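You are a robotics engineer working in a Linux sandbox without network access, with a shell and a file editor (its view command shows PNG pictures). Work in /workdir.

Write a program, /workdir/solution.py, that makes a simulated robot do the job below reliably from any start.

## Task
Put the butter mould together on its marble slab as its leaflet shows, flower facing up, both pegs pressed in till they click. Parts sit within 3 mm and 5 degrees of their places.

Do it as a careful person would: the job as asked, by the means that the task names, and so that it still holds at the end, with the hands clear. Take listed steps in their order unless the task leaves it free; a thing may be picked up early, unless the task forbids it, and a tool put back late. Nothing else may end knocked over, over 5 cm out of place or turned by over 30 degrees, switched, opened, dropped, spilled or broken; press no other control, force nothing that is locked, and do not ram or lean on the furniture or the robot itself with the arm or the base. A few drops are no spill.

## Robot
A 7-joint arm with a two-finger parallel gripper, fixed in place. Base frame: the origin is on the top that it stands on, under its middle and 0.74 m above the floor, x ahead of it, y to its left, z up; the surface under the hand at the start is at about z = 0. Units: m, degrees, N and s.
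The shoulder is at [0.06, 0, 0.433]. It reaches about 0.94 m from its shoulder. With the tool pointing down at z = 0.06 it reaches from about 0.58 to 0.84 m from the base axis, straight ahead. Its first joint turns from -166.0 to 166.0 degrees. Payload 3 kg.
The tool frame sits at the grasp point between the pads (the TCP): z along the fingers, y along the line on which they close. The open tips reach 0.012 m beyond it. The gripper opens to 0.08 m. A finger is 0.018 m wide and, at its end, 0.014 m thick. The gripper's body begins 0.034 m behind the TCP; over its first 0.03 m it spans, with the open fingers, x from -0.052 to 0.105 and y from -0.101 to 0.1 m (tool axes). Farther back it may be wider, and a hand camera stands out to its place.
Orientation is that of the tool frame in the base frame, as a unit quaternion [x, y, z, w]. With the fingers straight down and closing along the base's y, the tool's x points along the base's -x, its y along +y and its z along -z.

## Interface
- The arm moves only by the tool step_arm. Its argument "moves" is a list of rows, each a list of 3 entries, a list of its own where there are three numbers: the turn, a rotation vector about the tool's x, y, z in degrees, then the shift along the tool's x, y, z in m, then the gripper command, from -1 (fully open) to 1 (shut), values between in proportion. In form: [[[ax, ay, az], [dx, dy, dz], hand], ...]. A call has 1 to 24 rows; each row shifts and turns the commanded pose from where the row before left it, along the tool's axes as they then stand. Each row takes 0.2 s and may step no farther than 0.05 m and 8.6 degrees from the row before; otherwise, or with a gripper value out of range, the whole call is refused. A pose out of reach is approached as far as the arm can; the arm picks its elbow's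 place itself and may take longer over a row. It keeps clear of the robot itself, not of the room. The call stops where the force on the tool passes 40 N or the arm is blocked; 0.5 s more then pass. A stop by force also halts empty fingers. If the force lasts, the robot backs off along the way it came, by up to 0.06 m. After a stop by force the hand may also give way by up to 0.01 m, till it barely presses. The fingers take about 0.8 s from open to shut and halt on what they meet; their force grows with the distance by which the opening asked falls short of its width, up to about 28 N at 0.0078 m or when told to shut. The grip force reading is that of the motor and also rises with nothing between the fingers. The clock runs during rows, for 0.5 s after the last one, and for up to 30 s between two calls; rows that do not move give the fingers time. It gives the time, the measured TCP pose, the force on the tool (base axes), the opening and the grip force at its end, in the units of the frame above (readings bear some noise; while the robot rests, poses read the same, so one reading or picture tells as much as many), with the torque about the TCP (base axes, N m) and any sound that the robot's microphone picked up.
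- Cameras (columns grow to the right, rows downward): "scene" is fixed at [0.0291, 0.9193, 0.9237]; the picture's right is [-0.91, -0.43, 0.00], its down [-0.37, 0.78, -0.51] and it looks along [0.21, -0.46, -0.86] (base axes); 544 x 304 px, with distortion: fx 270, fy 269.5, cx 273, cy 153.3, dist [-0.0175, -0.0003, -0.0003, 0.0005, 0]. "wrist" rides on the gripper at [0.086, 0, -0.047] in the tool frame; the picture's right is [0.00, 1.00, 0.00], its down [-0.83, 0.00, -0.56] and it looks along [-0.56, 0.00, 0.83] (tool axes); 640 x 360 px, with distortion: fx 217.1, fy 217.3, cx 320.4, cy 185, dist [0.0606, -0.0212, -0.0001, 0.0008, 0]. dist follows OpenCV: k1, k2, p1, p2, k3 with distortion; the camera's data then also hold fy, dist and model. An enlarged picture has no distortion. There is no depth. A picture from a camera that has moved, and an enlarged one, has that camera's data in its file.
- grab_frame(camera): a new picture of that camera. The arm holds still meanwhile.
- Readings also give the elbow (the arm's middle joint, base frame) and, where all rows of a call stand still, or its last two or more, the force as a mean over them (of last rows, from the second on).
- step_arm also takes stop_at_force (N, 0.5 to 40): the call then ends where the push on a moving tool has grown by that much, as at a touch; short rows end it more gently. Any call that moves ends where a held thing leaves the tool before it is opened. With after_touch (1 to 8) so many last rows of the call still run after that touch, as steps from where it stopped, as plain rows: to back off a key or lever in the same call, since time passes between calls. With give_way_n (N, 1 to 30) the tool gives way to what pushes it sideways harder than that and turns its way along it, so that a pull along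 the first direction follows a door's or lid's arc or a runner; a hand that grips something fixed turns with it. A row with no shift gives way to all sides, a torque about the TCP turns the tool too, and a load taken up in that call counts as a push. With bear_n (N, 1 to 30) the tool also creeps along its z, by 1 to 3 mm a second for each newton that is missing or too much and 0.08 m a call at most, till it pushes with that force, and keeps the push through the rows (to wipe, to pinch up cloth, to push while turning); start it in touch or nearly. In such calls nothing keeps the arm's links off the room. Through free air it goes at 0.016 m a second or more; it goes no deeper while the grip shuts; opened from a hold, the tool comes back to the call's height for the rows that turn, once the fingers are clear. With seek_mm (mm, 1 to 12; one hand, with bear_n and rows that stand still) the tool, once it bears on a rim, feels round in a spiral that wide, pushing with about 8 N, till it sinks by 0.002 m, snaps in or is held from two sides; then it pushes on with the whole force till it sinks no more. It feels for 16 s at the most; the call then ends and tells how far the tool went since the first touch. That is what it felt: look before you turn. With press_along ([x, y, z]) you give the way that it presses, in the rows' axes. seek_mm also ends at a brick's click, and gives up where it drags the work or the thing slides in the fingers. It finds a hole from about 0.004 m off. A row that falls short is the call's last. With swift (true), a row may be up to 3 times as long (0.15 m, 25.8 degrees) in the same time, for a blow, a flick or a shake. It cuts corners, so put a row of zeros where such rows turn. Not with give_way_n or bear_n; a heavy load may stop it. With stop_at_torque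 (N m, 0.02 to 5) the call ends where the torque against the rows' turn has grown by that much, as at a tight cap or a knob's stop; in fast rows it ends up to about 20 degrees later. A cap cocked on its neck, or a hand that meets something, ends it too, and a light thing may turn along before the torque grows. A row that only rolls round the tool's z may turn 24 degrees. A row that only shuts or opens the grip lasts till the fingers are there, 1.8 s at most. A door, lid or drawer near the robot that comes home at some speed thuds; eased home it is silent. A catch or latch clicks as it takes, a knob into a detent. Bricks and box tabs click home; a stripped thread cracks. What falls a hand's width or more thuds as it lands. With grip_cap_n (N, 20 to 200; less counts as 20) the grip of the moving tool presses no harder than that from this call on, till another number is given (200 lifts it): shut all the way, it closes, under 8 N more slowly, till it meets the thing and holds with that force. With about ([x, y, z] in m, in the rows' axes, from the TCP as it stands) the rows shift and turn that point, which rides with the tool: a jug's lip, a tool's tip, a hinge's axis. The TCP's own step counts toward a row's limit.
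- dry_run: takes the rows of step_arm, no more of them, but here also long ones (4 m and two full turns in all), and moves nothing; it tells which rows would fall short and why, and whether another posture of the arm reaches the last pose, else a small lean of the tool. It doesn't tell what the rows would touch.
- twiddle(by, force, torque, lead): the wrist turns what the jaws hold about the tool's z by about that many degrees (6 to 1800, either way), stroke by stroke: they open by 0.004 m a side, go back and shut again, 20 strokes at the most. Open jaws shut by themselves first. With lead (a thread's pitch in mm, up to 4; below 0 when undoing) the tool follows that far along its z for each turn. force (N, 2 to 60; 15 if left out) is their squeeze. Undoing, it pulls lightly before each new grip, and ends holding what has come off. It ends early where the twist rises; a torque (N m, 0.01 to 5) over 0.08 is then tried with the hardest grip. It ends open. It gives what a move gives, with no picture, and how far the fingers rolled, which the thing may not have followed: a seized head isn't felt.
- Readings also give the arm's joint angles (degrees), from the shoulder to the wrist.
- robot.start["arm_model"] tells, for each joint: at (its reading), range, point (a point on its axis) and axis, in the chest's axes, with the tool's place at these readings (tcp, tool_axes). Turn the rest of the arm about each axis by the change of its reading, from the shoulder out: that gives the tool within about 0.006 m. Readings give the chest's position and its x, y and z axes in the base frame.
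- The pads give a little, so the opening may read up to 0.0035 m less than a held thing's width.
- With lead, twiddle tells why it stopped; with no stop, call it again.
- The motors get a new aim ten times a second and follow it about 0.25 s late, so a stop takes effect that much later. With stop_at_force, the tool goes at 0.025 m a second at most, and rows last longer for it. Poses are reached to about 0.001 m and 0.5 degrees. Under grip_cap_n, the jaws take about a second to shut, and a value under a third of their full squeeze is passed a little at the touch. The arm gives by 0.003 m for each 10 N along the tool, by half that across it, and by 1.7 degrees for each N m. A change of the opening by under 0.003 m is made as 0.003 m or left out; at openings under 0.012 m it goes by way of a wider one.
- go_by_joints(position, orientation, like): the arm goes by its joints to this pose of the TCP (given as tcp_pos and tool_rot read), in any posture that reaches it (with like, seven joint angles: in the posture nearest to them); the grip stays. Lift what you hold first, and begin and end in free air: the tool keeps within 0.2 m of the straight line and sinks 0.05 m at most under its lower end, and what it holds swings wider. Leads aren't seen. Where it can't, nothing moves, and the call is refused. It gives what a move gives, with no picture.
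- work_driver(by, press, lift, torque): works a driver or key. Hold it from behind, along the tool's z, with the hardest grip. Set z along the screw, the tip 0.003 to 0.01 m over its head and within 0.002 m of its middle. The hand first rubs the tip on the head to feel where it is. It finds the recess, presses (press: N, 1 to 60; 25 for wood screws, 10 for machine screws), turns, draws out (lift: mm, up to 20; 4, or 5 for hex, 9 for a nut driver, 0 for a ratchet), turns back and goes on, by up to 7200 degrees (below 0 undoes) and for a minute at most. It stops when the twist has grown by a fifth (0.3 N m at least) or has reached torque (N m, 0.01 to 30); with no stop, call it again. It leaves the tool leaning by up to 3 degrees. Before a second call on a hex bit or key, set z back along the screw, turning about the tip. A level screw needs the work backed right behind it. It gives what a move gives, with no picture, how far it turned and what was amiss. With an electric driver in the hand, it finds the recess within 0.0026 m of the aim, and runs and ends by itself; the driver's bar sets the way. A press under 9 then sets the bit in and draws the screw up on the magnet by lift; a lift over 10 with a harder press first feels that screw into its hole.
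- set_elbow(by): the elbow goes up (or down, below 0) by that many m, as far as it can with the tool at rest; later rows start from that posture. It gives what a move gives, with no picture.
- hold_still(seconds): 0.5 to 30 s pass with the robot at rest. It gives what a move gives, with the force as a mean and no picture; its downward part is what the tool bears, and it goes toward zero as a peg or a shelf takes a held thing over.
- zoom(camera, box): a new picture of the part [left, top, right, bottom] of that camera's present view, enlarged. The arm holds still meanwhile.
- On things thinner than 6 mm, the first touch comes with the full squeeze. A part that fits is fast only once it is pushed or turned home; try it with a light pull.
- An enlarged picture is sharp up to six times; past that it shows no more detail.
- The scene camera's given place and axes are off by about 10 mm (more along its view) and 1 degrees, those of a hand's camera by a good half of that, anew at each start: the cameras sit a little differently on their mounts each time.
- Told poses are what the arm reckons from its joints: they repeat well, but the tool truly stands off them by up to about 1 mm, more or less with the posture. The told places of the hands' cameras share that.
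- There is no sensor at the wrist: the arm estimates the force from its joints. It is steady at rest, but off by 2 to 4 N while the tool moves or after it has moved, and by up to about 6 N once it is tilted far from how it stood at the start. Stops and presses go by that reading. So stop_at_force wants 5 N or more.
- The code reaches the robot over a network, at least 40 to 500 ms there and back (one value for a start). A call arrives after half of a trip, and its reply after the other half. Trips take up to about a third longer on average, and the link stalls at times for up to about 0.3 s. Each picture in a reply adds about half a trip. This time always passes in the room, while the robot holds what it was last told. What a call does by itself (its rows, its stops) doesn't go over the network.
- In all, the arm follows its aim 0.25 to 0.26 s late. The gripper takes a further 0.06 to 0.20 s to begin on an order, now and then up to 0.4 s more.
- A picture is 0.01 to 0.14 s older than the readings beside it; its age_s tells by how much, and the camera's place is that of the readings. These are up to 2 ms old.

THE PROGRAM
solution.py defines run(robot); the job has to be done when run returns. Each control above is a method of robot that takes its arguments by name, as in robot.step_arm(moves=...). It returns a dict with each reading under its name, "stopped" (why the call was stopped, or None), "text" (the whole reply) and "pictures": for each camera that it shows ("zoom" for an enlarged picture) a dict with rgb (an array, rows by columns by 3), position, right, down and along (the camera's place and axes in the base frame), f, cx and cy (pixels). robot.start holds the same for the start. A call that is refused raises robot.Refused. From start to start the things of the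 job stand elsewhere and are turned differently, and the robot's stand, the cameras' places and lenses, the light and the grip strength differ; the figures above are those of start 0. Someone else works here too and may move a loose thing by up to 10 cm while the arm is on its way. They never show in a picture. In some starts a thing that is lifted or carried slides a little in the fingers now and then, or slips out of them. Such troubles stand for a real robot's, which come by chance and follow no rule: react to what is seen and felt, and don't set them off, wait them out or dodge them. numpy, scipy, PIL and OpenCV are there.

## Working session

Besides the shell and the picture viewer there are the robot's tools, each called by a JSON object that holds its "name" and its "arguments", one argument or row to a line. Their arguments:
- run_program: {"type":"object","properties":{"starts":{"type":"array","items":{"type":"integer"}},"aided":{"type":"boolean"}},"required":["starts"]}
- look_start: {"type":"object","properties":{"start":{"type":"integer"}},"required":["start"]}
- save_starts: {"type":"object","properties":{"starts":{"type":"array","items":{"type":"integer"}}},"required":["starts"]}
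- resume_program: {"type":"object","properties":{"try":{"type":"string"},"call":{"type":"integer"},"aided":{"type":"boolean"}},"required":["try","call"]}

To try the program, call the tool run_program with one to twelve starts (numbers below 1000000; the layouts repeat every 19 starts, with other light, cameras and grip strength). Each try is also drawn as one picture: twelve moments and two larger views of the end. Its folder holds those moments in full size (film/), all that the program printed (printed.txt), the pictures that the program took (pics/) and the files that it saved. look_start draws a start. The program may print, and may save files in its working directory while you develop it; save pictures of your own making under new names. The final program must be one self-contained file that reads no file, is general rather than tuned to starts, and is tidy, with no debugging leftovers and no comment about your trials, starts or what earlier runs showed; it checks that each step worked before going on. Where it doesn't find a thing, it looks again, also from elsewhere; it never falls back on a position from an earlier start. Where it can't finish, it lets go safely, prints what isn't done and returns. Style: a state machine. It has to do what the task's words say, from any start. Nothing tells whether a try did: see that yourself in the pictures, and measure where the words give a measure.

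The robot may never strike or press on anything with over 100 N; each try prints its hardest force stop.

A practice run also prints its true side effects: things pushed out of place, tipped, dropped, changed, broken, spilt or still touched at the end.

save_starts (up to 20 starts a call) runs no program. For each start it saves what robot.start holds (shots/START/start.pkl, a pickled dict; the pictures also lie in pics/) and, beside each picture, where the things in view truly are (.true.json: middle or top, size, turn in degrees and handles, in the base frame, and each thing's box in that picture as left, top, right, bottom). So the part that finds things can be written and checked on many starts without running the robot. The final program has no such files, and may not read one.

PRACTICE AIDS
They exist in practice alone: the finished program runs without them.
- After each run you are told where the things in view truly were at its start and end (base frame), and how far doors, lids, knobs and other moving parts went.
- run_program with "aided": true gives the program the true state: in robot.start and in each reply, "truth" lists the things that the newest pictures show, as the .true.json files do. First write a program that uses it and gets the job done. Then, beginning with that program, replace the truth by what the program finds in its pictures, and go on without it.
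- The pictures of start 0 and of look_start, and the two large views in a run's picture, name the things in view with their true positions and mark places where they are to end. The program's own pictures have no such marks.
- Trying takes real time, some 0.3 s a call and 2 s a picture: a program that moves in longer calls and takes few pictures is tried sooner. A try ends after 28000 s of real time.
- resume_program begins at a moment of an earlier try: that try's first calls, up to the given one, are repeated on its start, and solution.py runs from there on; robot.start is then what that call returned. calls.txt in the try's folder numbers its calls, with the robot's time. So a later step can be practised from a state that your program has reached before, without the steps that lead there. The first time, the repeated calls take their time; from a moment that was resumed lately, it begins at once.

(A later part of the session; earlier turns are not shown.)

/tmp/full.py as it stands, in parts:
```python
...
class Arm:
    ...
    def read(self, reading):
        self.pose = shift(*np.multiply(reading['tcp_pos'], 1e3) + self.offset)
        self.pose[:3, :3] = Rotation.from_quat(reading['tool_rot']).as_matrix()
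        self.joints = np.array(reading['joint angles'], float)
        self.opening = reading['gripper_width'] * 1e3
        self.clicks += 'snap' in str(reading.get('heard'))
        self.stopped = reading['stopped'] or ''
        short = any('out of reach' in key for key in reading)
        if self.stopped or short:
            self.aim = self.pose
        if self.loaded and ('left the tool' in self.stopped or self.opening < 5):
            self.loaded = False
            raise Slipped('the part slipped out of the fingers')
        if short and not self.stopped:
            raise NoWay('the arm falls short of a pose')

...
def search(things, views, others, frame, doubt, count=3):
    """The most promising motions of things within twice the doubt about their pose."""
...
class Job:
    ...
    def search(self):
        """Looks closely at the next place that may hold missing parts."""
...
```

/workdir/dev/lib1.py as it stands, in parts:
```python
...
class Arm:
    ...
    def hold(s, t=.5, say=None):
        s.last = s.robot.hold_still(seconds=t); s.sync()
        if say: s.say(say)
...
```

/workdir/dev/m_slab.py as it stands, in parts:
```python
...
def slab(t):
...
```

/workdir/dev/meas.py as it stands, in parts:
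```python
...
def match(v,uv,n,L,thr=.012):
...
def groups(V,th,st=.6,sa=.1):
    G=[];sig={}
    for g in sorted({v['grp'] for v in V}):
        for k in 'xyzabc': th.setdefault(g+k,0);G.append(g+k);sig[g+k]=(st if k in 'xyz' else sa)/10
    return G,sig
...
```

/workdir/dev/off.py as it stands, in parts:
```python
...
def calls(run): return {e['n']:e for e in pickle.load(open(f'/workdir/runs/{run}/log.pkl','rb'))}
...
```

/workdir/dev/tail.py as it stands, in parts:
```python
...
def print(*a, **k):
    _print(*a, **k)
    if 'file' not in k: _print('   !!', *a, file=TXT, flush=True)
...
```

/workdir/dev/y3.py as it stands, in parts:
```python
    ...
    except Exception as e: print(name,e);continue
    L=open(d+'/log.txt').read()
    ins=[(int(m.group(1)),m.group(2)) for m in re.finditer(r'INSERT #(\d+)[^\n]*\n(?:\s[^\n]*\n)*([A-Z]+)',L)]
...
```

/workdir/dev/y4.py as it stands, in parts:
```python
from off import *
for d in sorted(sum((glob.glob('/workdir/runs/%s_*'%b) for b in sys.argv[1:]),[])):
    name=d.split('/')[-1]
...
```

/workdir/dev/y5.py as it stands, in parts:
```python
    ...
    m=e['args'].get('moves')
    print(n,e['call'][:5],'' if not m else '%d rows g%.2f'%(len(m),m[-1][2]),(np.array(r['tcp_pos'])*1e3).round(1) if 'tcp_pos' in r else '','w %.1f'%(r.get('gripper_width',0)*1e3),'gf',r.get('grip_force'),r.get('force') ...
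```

View /tmp/a.png

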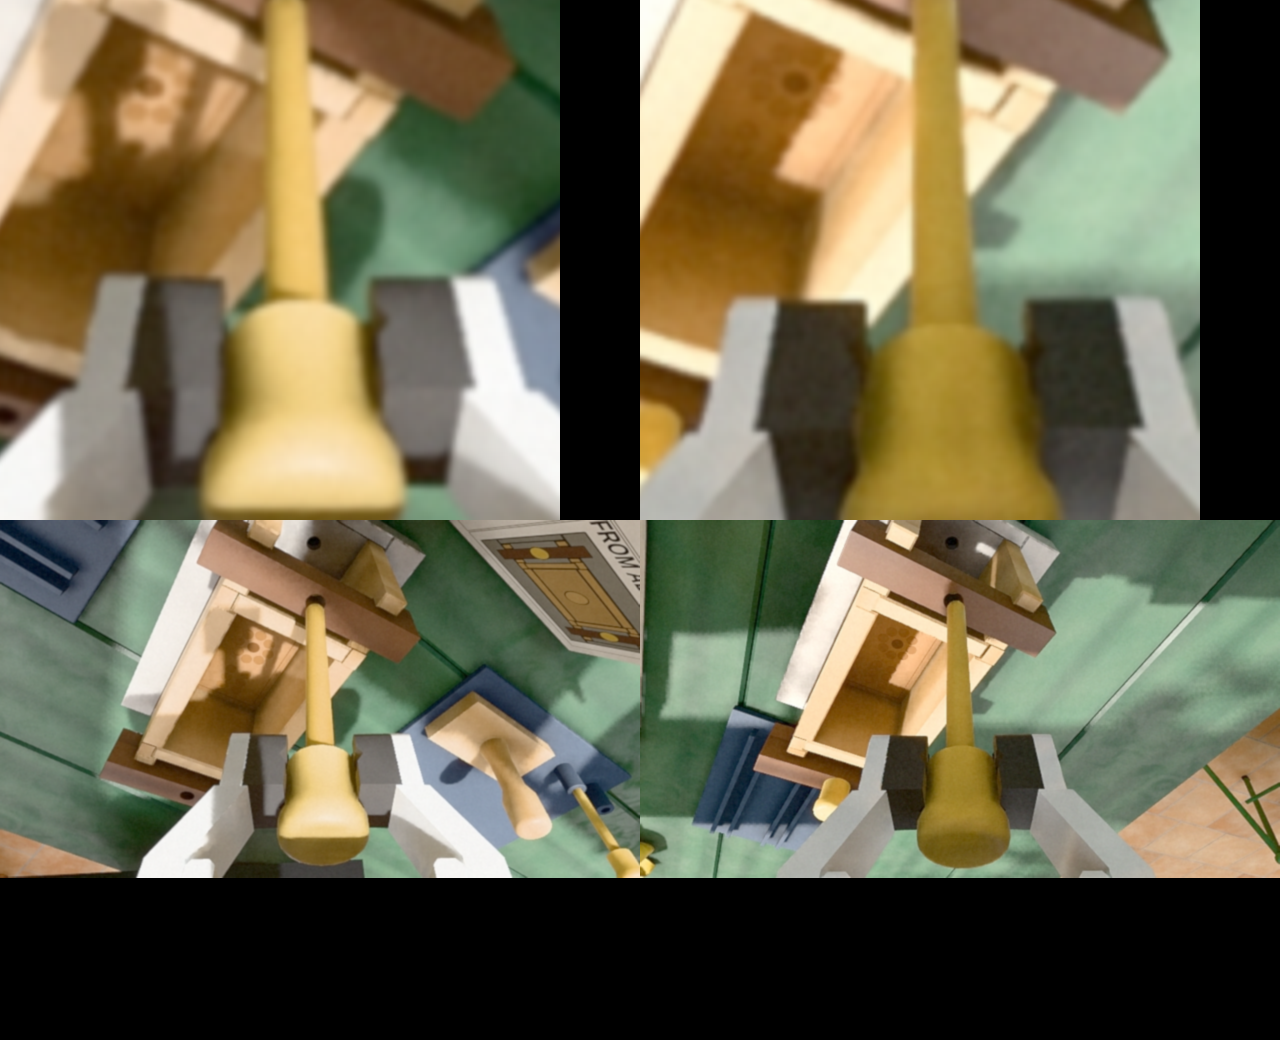

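```bash
cd /workdir/dev; cat > y7.py <<'E'
from off import *
import re
for d in sorted(sum((glob.glob('/workdir/runs/%s_*'%b) for b in sys.argv[1:]),[])):
    name=d.split('/')[-1]
    try: C=calls(name)
    except Exception: continue
    L=open(d+'/log.txt').read()
    def peg(n):
        r=C[n]['reply'];T=r.get('truth') or [];T=T if isinstance(T,list) else T['things'];T=[t for t in T if 'peg' in t['name']]
        if not T: return None
        t=min(T,key=lambda t:np.linalg.norm(np.subtract(t['centre'],r['tcp_pos'])[:2]));return np.array(t['centre'])*1e3,t.get('tilt')
    for m in re.finditer(r'plan peg[^\n]*tilt (\d+) w[^\n]*drop (\d+)(?:(?!plan ).)*?hold (\[[^\]]*\]) ([\d.]+) slab[^\n]*\nINSERT[^\n]*\n((?:\s[^\n]*\n)*)RELEASE #(\d+)',L,re.S):
        n=int(m.group(6));r=C[n]['reply'];a,b,c=peg(n),peg(n+1),peg(n+2)
        if a is None or b is None or c is None: print(name,'?');continue
        print('%-12s'%name,n,'tilt',m.group(1),'drop',m.group(2),'hold',re.sub(' +',' ',m.group(3)),'w %.1f gf %.0f'%(r['gripper_width']*1e3,r['grip_force']),'fz',r['force'][2],'z',a[0][2].round(),'open',(b[0]-a[0]).round(),b[1],'up',(c[0]-a[0]).round()[2],'STUCK' if c[0][2]-a[0][2]>10 else '')
E
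python y7.py 023 024 025 026 028 | cut -c1-150
```

```text
023_start14  265 tilt 0 drop 9 hold [-0.3 0.4 89. ] w 18.0 gf 30 fz 8.6 z 81.0 open [0. 0. 0.] 1 up 0.0 
024_start0   271 tilt 0 drop 9 hold [-0. -0.2 89.7] w 17.8 gf 28 fz 11.3 z 80.0 open [0. 0. 0.] 1 up 0.0 
024_start11  205 tilt 0 drop 9 hold [-0. 0.1 88.5] w 17.9 gf 39 fz 10.5 z 80.0 open [0. 0. 0.] 0 up 0.0 
024_start11  228 tilt 0 drop 9 hold [-0.3 0.3 88.2] w 17.8 gf 39 fz 8.9 z 80.0 open [ 0. -1.  0.] 0 up 0.0 
024_start15  338 tilt 0 drop 9 hold [-0.1 -0.2 89.4] w 17.9 gf 22 fz 8.5 z 79.0 open [0. 0. 0.] 1 up 0.0 
024_start16  246 tilt 30 drop 9 hold [ 0.8 0.3 91. ] w 17.8 gf 41 fz 8.6 z 80.0 open [0. 0. 0.] 0 up 0.0 
024_start16  270 tilt 10 drop 12 hold [-0.7 -5.2 90.4] w 17.5 gf 40 fz 10.0 z 82.0 open [0. 0. 0.] 0 up 0.0 
024_start18  244 tilt 10 drop 9 hold [-4.2 0.3 89.7] w 17.8 gf 30 fz 10.2 z 79.0 open [0. 0. 0.] 0 up 0.0 
024_start2   198 tilt 0 drop 9 hold [-0.2 0.3 89.3] w 17.8 gf 26 fz 9.7 z 81.0 open [0. 0. 0.] 1 up 0.0 
024_start2   221 tilt 0 drop 9 hold [ 0.1 0. 90.5] w 17.8 gf 26 fz 8.9 z 83.0 open [0. 0. 0.] 0 up 0.0 
024_start3   212 tilt 0 drop 9 hold [-0.5 -0.4 89.9] w 17.9 gf 39 fz 10.3 z 80.0 open [0. 0. 0.] 0 up 0.0 
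024_start4   281 tilt 1 drop 9 hold [-0.4 -0.3 89.9] w 17.9 gf 34 fz 8.9 z 78.0 open [0. 0. 0.] 0 up 0.0 
024_start4   303 tilt 20 drop 12 hold [ 2.1 -4. 87.8] w 17.6 gf 34 fz 7.6 z 81.0 open [0. 0. 0.] 1 up 0.0 
024_start8   245 tilt 0 drop 9 hold [-0.7 0.9 90.6] w 17.7 gf 28 fz 8.7 z 80.0 open [0. 0. 0.] 0 up 0.0 Traceback (most recent call last):
  File "/workdir/dev/y7.py", line 13, in <module>
    n=int(m.group(6));r=C[n]['reply'];a,b,c=peg(n),peg(n+1),peg(n+2)
                                                   ~~~^^^^^
  File "/workdir/dev/y7.py", line 9, in peg
    r=C[n]['reply'];T=r.get('truth') or [];T=T if isinstance(T,list) else T['things'];T=[t for t in T if 'peg' in t['name']]
      ~^^^
KeyError: 380
```

```bash
cd /workdir/dev; sed -i "s/        r=C\[n\]\['reply'\];T=r.get('truth') or \[\];T=T if isinstance(T,list) else T\['things'\];T=\[t for t in T if 'peg'/        if n not in C: return None\n&/" y7.py; python y7.py 025 026 028 | cut -c1-150 | sed 's/open \[0. 0. 0.\]//'
```

```text
025_start1 ?
025_start12  212 tilt 0 drop 9 hold [ 0.4 -0.2 89.2] w 17.9 gf 44 fz 11.0 z 80.0  0 up 0.0 
025_start12  238 tilt 10 drop 12 hold [ 4. 1.8 89.1] w 17.8 gf 44 fz 11.1 z 82.0  0 up 0.0 
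025_start13  207 tilt 0 drop 9 hold [ 0.4 0.5 90. ] w 18.1 gf 30 fz 8.9 z 79.0  0 up 0.0 
025_start22  254 tilt 20 drop 9 hold [ 0.6 -0.5 88.8] w 17.8 gf 32 fz 13.8 z 79.0  1 up 0.0 
025_start26  223 tilt 0 drop 9 hold [-0.3 0.5 91.3] w 17.6 gf 38 fz 10.6 z 82.0 open [-1. -1.  0.] 4 up 61.0 STUCK
025_start5   236 tilt 0 drop 9 hold [-0.1 0.3 89.6] w 18.0 gf 34 fz 9.9 z 81.0  0 up 0.0 
025_start5   263 tilt 20 drop 9 hold [ 2.2 -4.3 88.4] w 17.2 gf 34 fz 11.3 z 79.0  1 up 0.0 
025_start9   248 tilt 20 drop 9 hold [ 3.9 0.8 88. ] w 17.6 gf 24 fz 14.0 z 79.0  0 up 0.0 
026_start56  329 tilt 40 drop 9 hold [ 5.3 2.7 85.1] w 16.4 gf 42 fz 0.8 z 82.0  1 up 0.0 
028_start57  275 tilt 1 drop 9 hold [ 0.9 -0.4 90.7] w 17.4 gf 28 fz 9.5 z 79.0 open [-11.  -4.   1.] 5 up 62.0 STUCK
```

```bash
cd /workdir/dev; cat > y7.py <<'E'
from off import *
import re
rows=[]
for d in sorted(sum((glob.glob('/workdir/runs/%s_*'%b) for b in sys.argv[1:]),[])):
    name=d.split('/')[-1]
    try: C=calls(name)
    except Exception: continue
    def peg(n):
        if n not in C: return None
        r=C[n]['reply'];T=r.get('truth') or [];T=T if isinstance(T,list) else T['things'];T=[t for t in T if 'peg' in t['name']]
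        if not T or 'tcp_pos' not in r: return None
        t=min(T,key=lambda t:np.linalg.norm(np.subtract(t['centre'],r['tcp_pos'])[:2]));return np.array(t['centre'])*1e3,t.get('tilt')
    part=hold=None
    for l in open(d+'/log.txt'):
        m=re.match(r'\s+plan (\D+) cost.*hold (\[.*?\]) tilt (\d+).*drop ([\d.]+)',l)
        if m: part,ph,tilt,drop=m.groups()
        m=re.search(r' sup .*hold (\[.*?\])',l)
        if m: hold=m.group(1)
        m=re.match(r'RELEASE #(\d+)',l)
        if m and part=='peg':
            n=int(m.group(1));r=C[n]['reply'];a,b,c=peg(n),peg(n+1),peg(n+2)
            if a is None or b is None or c is None: print(name,'?');continue
            h=np.array(hold.strip('[]').split(),float)
            rows.append((h[2],'%-12s %d t%-2s d%-2s hold %4.1f %4.1f w %.1f gf %.0f fz %4.1f z %.0f'%(name,n,tilt,drop,np.hypot(*h[:2]),h[2],r['gripper_width']*1e3,r['grip_force'],r['force'][2],a[0][2])+(' STUCK' if c[0][2]-a[0][2]>10 else '')))
for _,s in sorted(rows): print(s)
E
python y7.py 024 025 026 028 | cut -c1-150
```

```text
025_start1 ?
026_start56  329 t40 d9  hold  5.9 85.1 w 16.4 gf 42 fz  0.8 z 82
025_start18  380 t30 d12 hold  3.2 85.9 w 17.3 gf 30 fz  9.8 z 82
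025_start37  427 t40 d9  hold  4.9 86.0 w 17.0 gf 31 fz 25.1 z 82
026_start53  276 t30 d12 hold  4.5 86.2 w 17.3 gf 39 fz 11.7 z 81
026_start20  304 t30 d9  hold  6.0 86.9 w 16.7 gf 30 fz 16.4 z 82
026_start15  254 t40 d9  hold  1.4 87.1 w 17.8 gf 22 fz 20.2 z 81
026_start41  396 t20 d9  hold  5.0 87.1 w 17.2 gf 28 fz 17.4 z 80
026_start43  270 t20 d9  hold  4.2 87.3 w 17.7 gf 44 fz 12.3 z 80
024_start4   303 t20 d12 hold  4.5 87.8 w 17.6 gf 34 fz  7.6 z 81
025_start9   248 t20 d9  hold  4.0 88.0 w 17.6 gf 24 fz 14.0 z 79
028_start67  295 t30 d12 hold  0.1 88.0 w 17.8 gf 33 fz  8.1 z 81
024_start11  228 t0  d9  hold  0.4 88.2 w 17.8 gf 39 fz  8.9 z 80
024_start3   237 t20 d9  hold  0.4 88.3 w 17.7 gf 39 fz 12.3 z 79
028_start41  265 t20 d9  hold  0.1 88.3 w 17.8 gf 28 fz  9.5 z 79
025_start5   263 t20 d9  hold  4.8 88.4 w 17.2 gf 34 fz 11.3 z 79
026_start50  246 t20 d12 hold  0.1 88.4 w 17.9 gf 41 fz 10.1 z 81
024_start11  205 t0  d9  hold  0.1 88.5 w 17.9 gf 39 fz 10.5 z 80
026_start47  253 t20 d9  hold  3.9 88.5 w 17.7 gf 29 fz 11.3 z 79
028_start73  362 t20 d12 hold  0.2 88.5 w 17.7 gf 44 fz  8.3 z 82
025_start13  233 t20 d12 hold  4.5 88.6 w 17.6 gf 31 fz  9.3 z 83
028_start71  234 t0  d9  hold  0.7 88.7 w 17.8 gf 38 fz  9.5 z 79
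025_start22  254 t20 d9  hold  0.8 88.8 w 17.8 gf 32 fz 13.8 z 79
026_start15  219 t1  d9  hold  0.3 88.8 w 17.9 gf 22 fz  9.3 z 79
028_start74  390 t0  d9  hold  0.8 89.0 w 17.8 gf 45 fz  8.2 z 79
025_start12  238 t10 d12 hold  4.4 89.1 w 17.8 gf 44 fz 11.1 z 82
028_start65  292 t0  d9  hold  0.5 89.1 w 17.7 gf 25 fz 11.0 z 78
024_start0   300 t0  d9  hold  0.6 89.2 w 17.8 gf 28 fz 11.1 z 79
025_start12  212 t0  d9  hold  0.4 89.2 w 17.9 gf 44 fz 11.0 z 80
026_start53  250 t0  d9  hold  1.4 89.2 w 18.0 gf 39 fz 10.6 z 79
024_start2   198 t0  d9  hold  0.4 89.3 w 17.8 gf 26 fz  9.7 z 81
025_start18  295 t10 d9  hold  4.7 89.3 w 17.8 gf 30 fz 10.4 z 81
026_start45  231 t0  d9  hold  0.4 89.3 w 17.8 gf 38 fz  9.3 z 80
024_start15  338 t0  d9  hold  0.2 89.4 w 17.9 gf 22 fz  8.5 z 79
026_start43  243 t0  d9  hold  0.4 89.4 w 18.0 gf 44 fz  7.6 z 79
026_start56  300 t10 d9  hold  2.2 89.4 w 17.8 gf 43 fz  7.7 z 78
026_start51  290 t20 d9  hold  0.7 89.5 w 18.0 gf 32 fz 10.4 z 81
028_start68  262 t0  d9  hold  0.5 89.5 w 17.7 gf 34 fz  9.2 z 82
025_start5   236 t0  d9  hold  0.3 89.6 w 18.0 gf 34 fz  9.9 z 81
026_start50  220 t0  d9  hold  0.1 89.6 w 17.9 gf 41 fz 11.3 z 81
024_start0   271 t0  d9  hold  0.2 89.7 w 17.8 gf 28 fz 11.3 z 80
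024_start18  244 t10 d9  hold  4.2 89.7 w 17.8 gf 30 fz 10.2 z 79
024_start8   223 t0  d9  hold  0.6 89.7 w 17.7 gf 28 fz  9.7 z 81
026_start20  273 t11 d12 hold  4.8 89.7 w 17.8 gf 30 fz  8.7 z 83
026_start26  231 t0  d9  hold  0.9 89.7 w 17.9 gf 38 fz  8.1 z 81
028_start65  267 t1  d9  hold  0.9 89.7 w 17.7 gf 25 fz  9.9 z 78
025_start37  399 t10 d9  hold  4.5 89.8 w 17.8 gf 31 fz  9.5 z 80
024_start3   212 t0  d9  hold  0.6 89.9 w 17.9 gf 39 fz 10.3 z 80
024_start4   281 t1  d9  hold  0.5 89.9 w 17.9 gf 34 fz  8.9 z 78
025_start1   352 t10 d12 hold  4.2 89.9 w 17.8 gf 34 fz 11.0 z 83
025_start22  228 t0  d9  hold  1.0 89.9 w 17.8 gf 33 fz 10.3 z 78
028_start63  311 t0  d9  hold  0.4 89.9 w 18.0 gf 43 fz 10.7 z 81
028_start71  268 t0  d9  hold  0.4 89.9 w 17.8 gf 38 fz  7.9 z 79
025_start13  207 t0  d9  hold  0.6 90.0 w 18.1 gf 30 fz  8.9 z 79
025_start17  258 t0  d9  hold  0.2 90.0 w 17.9 gf 44 fz  8.2 z 78
026_start51  264 t0  d9  hold  0.4 90.0 w 17.9 gf 32 fz  8.4 z 79
028_start59  364 t0  d9  hold  0.2 90.0 w 17.8 gf 36 fz 10.7 z 80
028_start59  390 t0  d9  hold  0.5 90.0 w 17.8 gf 36 fz  8.6 z 79
026_start39  378 t20 d9  hold  4.1 90.1 w 17.7 gf 33 fz 13.5 z 79
028_start57  248 t1  d9  hold  1.4 90.1 w 17.9 gf 28 fz  9.5 z 81
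028_start63  284 t0  d9  hold  0.9 90.1 w 17.8 gf 42 fz 11.0 z 81
028_start67  268 t0  d9  hold  0.6 90.1 w 17.8 gf 33 fz  6.7 z 79
028_start74  416 t0  d9  hold  0.1 90.1 w 17.8 gf 45 fz 10.0 z 79
026_start41  369 t0  d9  hold  0.4 90.3 w 17.8 gf 28 fz  9.9 z 79
028_start68  236 t0  d9  hold  0.6 90.3 w 17.7 gf 34 fz  8.3 z 79
024_start16  270 t10 d12 hold  5.2 90.4 w 17.5 gf 40 fz 10.0 z 82
026_start26  256 t10 d12 hold  0.3 90.4 w 17.8 gf 38 fz  7.4 z 85
026_start47  226 t0  d9  hold  4.4 90.4 w 17.7 gf 29 fz 10.0 z 78
028_start41  238 t0  d9  hold  0.8 90.4 w 17.8 gf 28 fz  6.6 z 78
024_start2   221 t0  d9  hold  0.1 90.5 w 17.8 gf 26 fz  8.9 z 83
026_start45  257 t10 d9  hold  4.1 90.5 w 18.2 gf 38 fz 10.6 z 82
024_start8   245 t0  d9  hold  1.1 90.6 w 17.7 gf 28 fz  8.7 z 80
025_start17  232 t0  d9  hold  0.5 90.6 w 17.9 gf 44 fz  8.0 z 82
028_start61  235 t0  d9  hold  1.4 90.6 w 17.5 gf 41 fz 13.8 z 79 STUCK
028_start57  275 t1  d9  hold  1.0 90.7 w 17.4 gf 28 fz  9.5 z 79 STUCK
028_start73  336 t0  d9  hold  0.4 90.7 w 17.9 gf 43 fz 10.3 z 79
024_start16  246 t30 d9  hold  0.9 91.0 w 17.8 gf 41 fz  8.6 z 80
025_start9   223 t0  d9  hold  3.8 91.1 w 17.8 gf 23 fz 10.5 z 81
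025_start26  223 t0  d9  hold  0.6 91.3 w 17.6 gf 38 fz 10.6 z 82 STUCK
```

```bash
cd /workdir; cat > dev/exp_head.py <<'E'
import numpy as np, math
from scipy.spatial.transform import Rotation as Ro
def show(tag, r):
    T = r.get('truth') or []
    T = T if isinstance(T, list) else T['things']
    print(tag, np.round(np.array(r['tcp_pos']) * 1e3, 1).tolist(), 'w%.1f' % (r['gripper_width'] * 1e3), r['force'], (r.get('stopped') or '')[:20], r.get('heard') or '',
          *[(np.round(np.array(t['centre']) * 1e3).astype(int).tolist(), t.get('tilt')) for t in T if WHAT in t['name'] and np.linalg.norm(np.subtract(t['centre'], r['tcp_pos'])[:2]) < .06])
    return r
def rows(r, pts, grip=1.):
    """pts: (dx, dy, dz, yaw) offsets in base axes from the present aim"""
    R = Ro.from_quat(r['tool_rot']); out = []; last = np.zeros(4)
    for p in np.array(pts, float):
        d = p - last; last = p
        out.append([R.inv().apply([0, 0, d[3]]).tolist(), R.inv().apply(d[:3] / 1e3).tolist(), grip])
    return out
def down(r): return Ro.from_quat(r['tool_rot']).inv().apply([0, 0, -1]).tolist()
def G(w): return float(np.clip(1 - w / 40, -1, 1))
def tool(robot, tag, w, x=0, y=0, z=0, n=1, **k):
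    return show(tag, robot.step_arm(moves=[[[0, 0, 0], [x / 1e3 / n, y / 1e3 / n, z / 1e3 / n], G(w)]] * n, **k))
WHAT = 'peg'
E
cat dev/exp_head.py > solution.py; cat >> solution.py <<'E'
from PIL import Image
def run(robot):
    show('start', robot.start)
    tool(robot, 'open24', 24)
    tool(robot, 'open30', 30)
    Image.fromarray(robot.zoom(camera='wrist', box=[267, 205, 373, 265])['pictures']['zoom']['rgb']).save('x30.png')
    tool(robot, 'down2', 30, z=2)
    tool(robot, 'down2', 30, z=2)
    tool(robot, 'open36', 36)
    Image.fromarray(robot.zoom(camera='wrist', box=[267, 205, 373, 265])['pictures']['zoom']['rgb']).save('x36.png')
    tool(robot, 'up10', 36, z=-10, n=3)
E
```

```text
(no output)
```

{"name": "resume_program", "arguments": {
  "try": "028_start61",
  "call": 235,
  "aided": true
}}

```text
start 61: the program ran to its end; ended at 440 s after 8 calls; force stops 0; side effects: none; picture: runs/029_start61/film.png
truly, at the start (base frame, m): grooved marble slab middle [0.365, -0.059, 0.012], turned 146.0 degrees; long mould board middle [0.527, 0.088, 0.047], turned -135.0 degrees; short mould board middle [0.523, 0.17, 0.043], turned -135.0 degrees; walnut yoke middle [0.113, -0.272, 0.022], turned -132.0 degrees; long mould board middle [0.569, 0.046, 0.047], turned 45.0 degrees; short mould board middle [0.445, 0.092, 0.043], turned -135.0 degrees; walnut yoke middle [0.08, -0.309, 0.022], turned -132.0 degrees; carved flower print middle [0.163, -0.187, 0.015], turned -132.0 degrees; butter plunger middle [0.234, -0.25, 0.054], turned -132.0 degrees; boxwood peg middle [0.18, -0.332, 0.06], turned 138.0 degrees; boxwood peg middle [0.147, -0.37, 0.06], turned 138.0 degrees; mould board rack middle [0.527, 0.088, 0.009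], turned -135.0 degrees; butter mould leaflet middle [0.542, -0.225, 0.133], turned -136.0 degrees
truly, at the end (base frame, m): grooved marble slab middle [0.365, -0.059, 0.012], turned 146.0 degrees; long mould board middle [0.385, -0.032, 0.055], turned 146.0 degrees; short mould board middle [0.415, -0.093, 0.059], turned -124.0 degrees; walnut yoke middle [0.298, -0.014, 0.086], turned 146.0 degrees; long mould board middle [0.346, -0.088, 0.055], turned -34.0 degrees; short mould board middle [0.316, -0.026, 0.059], turned -124.0 degrees; walnut yoke middle [0.434, -0.106, 0.086], turned 146.0 degrees; carved flower print middle [0.365, -0.059, 0.027], turned -34.0 degrees; butter plunger middle [0.234, -0.25, 0.054], turned -132.0 degrees; boxwood peg middle [0.18, -0.332, 0.06], turned 138.0 degrees; boxwood peg middle [0.433, -0.106, 0.081], turned 100.0 degrees; butter mould leaflet middle [0.542, -0.225, 0.133], turned -136.0 degrees; mould board rack middle [0.527, 0.089, 0.009], turned -135.0 degrees; mould parts board middle [0.166, -0.259, 0.017], turned -132.0 degrees; yellow t-shirt middle [0.84, 0.064, 0.032], its own corners (two of the hem, then the upper outer ends) [[0.78, 0.117, 0.001], [0.837, 0.072, 0.001], [0.805, -0.04, 0.001], [0.855, 0.158, 0.001]], the middle of its top edge [0.883, -0.011, 0.005], 20% lying open
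start [434.1, -105.5, 117.2] w53.8 [1.3, 0.6, 4.0]   ([433, -106, 81], 1)
open24 [434.1, -105.5, 117.2] w23.8 [1.2, 0.8, 3.9]   ([433, -106, 81], 1)
open30 [434.1, -105.6, 117.2] w30.0 [1.2, 0.8, 4.0]   ([433, -106, 81], 1)
down2 [434.1, -105.5, 112.1] w30.0 [-0.2, 1.6, 6.4]   ([433, -106, 81], 1)
down2 [434.1, -105.5, 112.0] w30.0 [-2.3, 1.4, 13.6]   ([433, -106, 81], 1)
open36 [434.0, -105.5, 112.2] w36.0 [0.7, 1.1, 2.9]   ([433, -106, 81], 1)
up10 [434.4, -105.6, 119.2] w36.0 [-0.1, 1.3, 0.7]   ([433, -106, 81], 1)
```

```bash
cd /workdir; sed -n 228,240p runs/028_start61/calls.txt | cut -c1-150; cat runs/029_start61/calls.txt | tail -12 | cut -c1-150; grep -c REFUSED runs/028_start61/log.txt; python - <<'E'
from PIL import Image
a=Image.open('/workdir/runs/029_start61/x30.png');b=Image.open('/workdir/runs/029_start61/x36.png')
M=Image.new('RGB',(a.size[0]*2,a.size[1]));M.paste(a,(0,0));M.paste(b,(a.size[0],0));M.save('/tmp/a.png')
E
```

```text
228 419.5 s zoom
229 422.2 s step_arm
230 422.6 s grab_frame
231 423.0 s zoom
232 424.5 s zoom
233 427.5 s step_arm
234 432.3 s step_arm
235 433.9 s step_arm
236 435.7 s step_arm
237 436.9 s step_arm
238 438.4 s step_arm
239 440.4 s go_by_joints
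240 440.8 s zoom
232 424.0 s zoom
233 427.0 s step_arm
234 431.8 s step_arm
235 433.4 s step_arm
236 434.6 s step_arm
237 435.5 s step_arm
238 435.6 s zoom
239 436.6 s step_arm
240 437.4 s step_arm
241 438.8 s step_arm
242 438.9 s zoom
243 440.3 s step_arm
1
```

View /tmp/a.png

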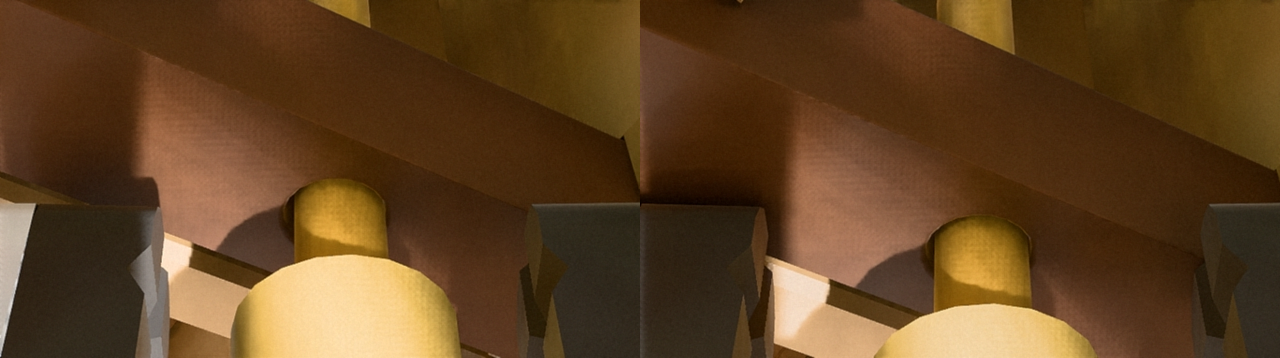

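```bash
cd /workdir; cat dev/exp_head.py > solution.py; cat >> solution.py <<'E'
from PIL import Image
def peg(r):
    T = r['truth']; T = T if isinstance(T, list) else T['things']
    t = min((t for t in T if 'peg' in t['name']), key=lambda t: np.linalg.norm(np.subtract(t['centre'], r['tcp_pos'])[:2]))
    return np.array(t['centre']) * 1e3, t.get('tilt')
def run(robot):
    r = robot.start
    def mv(w, x=0, z=0, n=1, **k): return robot.step_arm(moves=[[[0, 0, 0], [x / 1e3 / n, 0, z / 1e3 / n], G(w)]] * n, **k)
    r = mv(30); X = 0
    for h, x in [(h, x) for x in (0, 1.2, -1.2) for h in (86, 88, 90, 91, 92, 93, 94.5, 96)]:
        c, _ = peg(r)
        r = mv(30, x - X, r['tcp_pos'][2] * 1e3 - (c[2] - 52.5 + h)); X = x
        r = mv(0); w0 = r['gripper_width'] * 1e3
        r = mv(0, z=-15, n=2); hh = r['tcp_pos'][2] * 1e3 - peg(r)[0][2] + 52.5
        r = mv(0, z=peg(r)[0][2] - 77, n=6, stop_at_force=30); w1 = r['gripper_width'] * 1e3; f = r['force'][2]; a = peg(r)
        r = mv(30); b = peg(r)
        stuck = np.linalg.norm((b[0] - a[0])[:2]) > 1.9 or b[1] > 2
        print('h', h, 'x', x, 'real %.1f w %.1f %.1f f %.0f' % (hh, w0, w1, f), a[0][2], (b[0] - a[0]).round(), b[1], 'STUCK' * stuck)
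        if stuck:
            Image.fromarray(robot.zoom(camera='wrist', box=[267, 215, 373, 275])['pictures']['zoom']['rgb']).save('stuck.png')
            show('st', r)
            r = show('down3', mv(30, z=3)); r = show('up3', mv(30, z=-3)); r = show('x+', mv(30, x=5)); r = show('x-', mv(30, x=-10)); r = show('x0', mv(30, x=5))
            if peg(r)[1] > 2: break
E
```

```text
(no output)
```

{"name": "resume_program", "arguments": {
  "try": "028_start61",
  "call": 235,
  "aided": true
}}

```text
start 61: the program ran to its end; ended at 584 s after 121 calls; force stops 0; side effects: none; picture: runs/030_start61/film.png
truly, at the start (base frame, m): grooved marble slab middle [0.365, -0.059, 0.012], turned 146.0 degrees; long mould board middle [0.527, 0.088, 0.047], turned -135.0 degrees; short mould board middle [0.523, 0.17, 0.043], turned -135.0 degrees; walnut yoke middle [0.113, -0.272, 0.022], turned -132.0 degrees; long mould board middle [0.569, 0.046, 0.047], turned 45.0 degrees; short mould board middle [0.445, 0.092, 0.043], turned -135.0 degrees; walnut yoke middle [0.08, -0.309, 0.022], turned -132.0 degrees; carved flower print middle [0.163, -0.187, 0.015], turned -132.0 degrees; butter plunger middle [0.234, -0.25, 0.054], turned -132.0 degrees; boxwood peg middle [0.18, -0.332, 0.06], turned 138.0 degrees; boxwood peg middle [0.147, -0.37, 0.06], turned 138.0 degrees; mould board rack middle [0.527, 0.088, 0.009], turned -135.0 degrees; butter mould leaflet middle [0.542, -0.225, 0.133], turned -136.0 degrees
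truly, at the end (base frame, m): grooved marble slab middle [0.366, -0.062, 0.012], turned 145.0 degrees; long mould board middle [0.386, -0.034, 0.055], turned 145.0 degrees; short mould board middle [0.416, -0.096, 0.059], turned -125.0 degrees; walnut yoke middle [0.299, -0.016, 0.086], turned 145.0 degrees; long mould board middle [0.347, -0.09, 0.055], turned -35.0 degrees; short mould board middle [0.317, -0.027, 0.059], turned -125.0 degrees; walnut yoke middle [0.434, -0.108, 0.086], turned 145.0 degrees; carved flower print middle [0.366, -0.062, 0.027], turned -35.0 degrees; butter plunger middle [0.234, -0.25, 0.054], turned -132.0 degrees; boxwood peg middle [0.18, -0.332, 0.06], turned 138.0 degrees; boxwood peg middle [0.434, -0.108, 0.087], turned 95.0 degrees; butter mould leaflet middle [0.542, -0.225, 0.133], turned -136.0 degrees; mould board rack middle [0.527, 0.089, 0.009], turned -135.0 degrees; mould parts board middle [0.166, -0.259, 0.017], turned -132.0 degrees; yellow t-shirt middle [0.84, 0.064, 0.032], its own corners (two of the hem, then the upper outer ends) [[0.78, 0.117, 0.001], [0.837, 0.072, 0.001], [0.805, -0.04, 0.001], [0.855, 0.158, 0.001]], the middle of its top edge [0.883, -0.011, 0.005], 20% lying open
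h 86 x 0 real 84.2 w 17.8 17.8 f 13 85.0 [0. 0. 1.] 1 
h 88 x 0 real 80.1 w 17.8 17.8 f 14 85.0 [-1.  1.  0.] 1 
h 90 x 0 real 84.9 w 17.8 17.8 f 12 85.0 [0. 0. 1.] 1 
h 91 x 0 real 84.6 w 17.8 17.8 f 13 85.0 [0. 0. 1.] 1 
h 92 x 0 real 84.6 w 17.8 17.8 f 12 84.0 [0. 0. 1.] 1 
h 93 x 0 real 86.2 w 17.8 17.8 f 13 85.0 [0. 0. 0.] 1 
h 94.5 x 0 real 86.9 w 17.8 17.8 f 14 84.0 [0. 0. 0.] 1 
h 96 x 0 real 88.6 w 17.8 17.8 f 13 85.0 [0. 0. 0.] 1 
h 86 x 1.2 real 82.2 w 17.8 17.8 f 13 85.0 [ 0. -1.  0.] 1 
h 88 x 1.2 real 83.7 w 17.8 17.8 f 12 85.0 [0. 0. 0.] 1 
h 90 x 1.2 real 81.5 w 17.8 17.8 f 15 84.0 [0. 0. 0.] 1 
h 91 x 1.2 real 83.0 w 17.8 17.8 f 15 85.0 [ 0. -1.  1.] 1 
h 92 x 1.2 real 84.1 w 17.8 17.8 f 14 86.0 [ 0. -1.  0.] 1 
h 93 x 1.2 real 88.8 w 17.8 17.8 f 13 86.0 [-1. -1.  0.] 1 
h 94.5 x 1.2 real 90.3 w 17.8 17.8 f 13 86.0 [ 0. -1.  0.] 1 
h 96 x 1.2 real 87.2 w 17.8 17.8 f 14 86.0 [ 0. -1.  0.] 1 
h 86 x -1.2 real 81.9 w 17.8 17.8 f 13 84.0 [0. 0. 0.] 1 
h 88 x -1.2 real 80.5 w 17.8 17.8 f 14 85.0 [0. 0. 0.] 1 
h 90 x -1.2 real 85.4 w 17.8 17.8 f 13 85.0 [-1.  0.  1.] 1 
h 91 x -1.2 real 82.6 w 17.8 17.8 f 14 85.0 [-1. -1.  0.] 1 
h 92 x -1.2 real 89.0 w 17.8 17.8 f 12 86.0 [-1. -1.  0.] 1 
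h 93 x -1.2 real 89.9 w 17.8 17.8 f 12 85.0 [ 0. -1.  0.] 1 
h 94.5 x -1.2 real 90.1 w 17.8 17.8 f 13 85.0 [0. 0. 0.] 1 
h 96 x -1.2 real 91.7 w 19.1 17.8 f 12 87.0 [0. 0. 0.] 1
```

```bash
cd /workdir; cat dev/exp_head.py > solution.py; cat >> solution.py <<'E'
from PIL import Image
def peg(r):
    T = r['truth']; T = T if isinstance(T, list) else T['things']
    t = min((t for t in T if 'peg' in t['name']), key=lambda t: np.linalg.norm(np.subtract(t['centre'], r['tcp_pos'])[:2]))
    return np.array(t['centre']) * 1e3, t.get('tilt')
def run(robot):
    r = robot.start
    def mv(w, x=0, z=0, n=1, y=0, **k): return robot.step_arm(moves=[[[0, 0, 0], [x / 1e3 / n, y / 1e3 / n, z / 1e3 / n], G(w)]] * n, **k)
    r = mv(30); X = 0
    for h, x in [(h, x) for x in (0, 1.2, -1.2) for h in (90, 90.7, 91.4, 92.1, 92.8, 93.5)]:
        r = mv(30, x - X, -14); X = x
        for k in (4, 0, 0):
            r = mv(30, 0, r['tcp_pos'][2] * 1e3 - (peg(r)[0][2] - 52.5 + h + k))
        h0 = r['tcp_pos'][2] * 1e3 - peg(r)[0][2] + 52.5
        r = mv(0); w0 = r['gripper_width'] * 1e3
        r = mv(0, z=-20, n=2); hh = r['tcp_pos'][2] * 1e3 - peg(r)[0][2] + 52.5
        r = mv(0, z=peg(r)[0][2] - 76, n=9, stop_at_force=30); w1 = r['gripper_width'] * 1e3; f = r['force'][2]; a = peg(r); h1 = r['tcp_pos'][2] * 1e3 - peg(r)[0][2] + 52.5
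        r = mv(30); b = peg(r)
        stuck = np.linalg.norm((b[0] - a[0])[:2]) > 1.9 or b[1] > 2
        print('h', h, 'x', x, 'real %.1f %.1f %.1f w %.1f %.1f f %.0f' % (h0, hh, h1, w0, w1, f), a[0][2], (b[0] - a[0]).round(), b[1], 'STUCK' * stuck)
        if stuck:
            Image.fromarray(robot.zoom(camera='wrist', box=[267, 215, 373, 275])['pictures']['zoom']['rgb']).save('stuck.png')
            show('st', r)
            r = show('down3', mv(30, z=3)); r = show('up3', mv(30, z=-3)); r = show('x+', mv(30, x=5)); r = show('x-', mv(30, x=-10)); r = show('x0', mv(30, x=5))
            if peg(r)[1] > 2: break
E
```

```text
(no output)
```

{"name": "resume_program", "arguments": {
  "try": "028_start61",
  "call": 235,
  "aided": true
}}

```text
start 61: the program crashed; ended at 454 s after 17 calls; force stops 0; side effects: bm peg2 is still touched; picture: runs/031_start61/film.png
truly, at the start (base frame, m): grooved marble slab middle [0.365, -0.059, 0.012], turned 146.0 degrees; long mould board middle [0.527, 0.088, 0.047], turned -135.0 degrees; short mould board middle [0.523, 0.17, 0.043], turned -135.0 degrees; walnut yoke middle [0.113, -0.272, 0.022], turned -132.0 degrees; long mould board middle [0.569, 0.046, 0.047], turned 45.0 degrees; short mould board middle [0.445, 0.092, 0.043], turned -135.0 degrees; walnut yoke middle [0.08, -0.309, 0.022], turned -132.0 degrees; carved flower print middle [0.163, -0.187, 0.015], turned -132.0 degrees; butter plunger middle [0.234, -0.25, 0.054], turned -132.0 degrees; boxwood peg middle [0.18, -0.332, 0.06], turned 138.0 degrees; boxwood peg middle [0.147, -0.37, 0.06], turned 138.0 degrees; mould board rack middle [0.527, 0.088, 0.009], turned -135.0 degrees; butter mould leaflet middle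 [0.542, -0.225, 0.133], turned -136.0 degrees
truly, at the end (base frame, m): grooved marble slab middle [0.365, -0.059, 0.012], turned 146.0 degrees; long mould board middle [0.385, -0.031, 0.055], turned 146.0 degrees; short mould board middle [0.415, -0.093, 0.059], turned -124.0 degrees; walnut yoke middle [0.298, -0.013, 0.086], turned 146.0 degrees; long mould board middle [0.346, -0.087, 0.055], turned -34.0 degrees; short mould board middle [0.316, -0.025, 0.059], turned -124.0 degrees; walnut yoke middle [0.434, -0.104, 0.087], turned 146.0 degrees; carved flower print middle [0.365, -0.059, 0.027], turned -34.0 degrees; butter plunger middle [0.234, -0.25, 0.054], turned -132.0 degrees; boxwood peg middle [0.18, -0.332, 0.06], turned 138.0 degrees; boxwood peg middle [0.434, -0.104, 0.087], turned 100.0 degrees; butter mould leaflet middle [0.542, -0.225, 0.133], turned -136.0 degrees; mould board rack middle [0.527, 0.089, 0.009], turned -135.0 degrees; mould parts board middle [0.166, -0.259, 0.017], turned -132.0 degrees; yellow t-shirt middle [0.84, 0.064, 0.032], its own corners (two of the hem, then the upper outer ends) [[0.78, 0.117, 0.001], [0.837, 0.072, 0.001], [0.805, -0.04, 0.001], [0.855, 0.158, 0.001]], the middle of its top edge [0.883, -0.011, 0.005], 20% lying open
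h 90 x 0 real 90.0 90.0 90.0 w 17.8 17.8 f 12 83.0 [0. 0. 3.] 1 
Traceback (most recent call last):
  File "solution.py", line 40, in run
    print('h', h, 'x', x, 'real %.1f %.1f %.1f w %.1f %.1f f %.0f' % (h0, hh, h1, w0, w1, f), a[0][2], (b[0] - a[0]).round(), b[1], 'STUCK' * stuck)
                                                                                                                                    ~~~~~~~~^~~~~~~
TypeError: can't multiply sequence by non-int of type 'numpy.bool'
```

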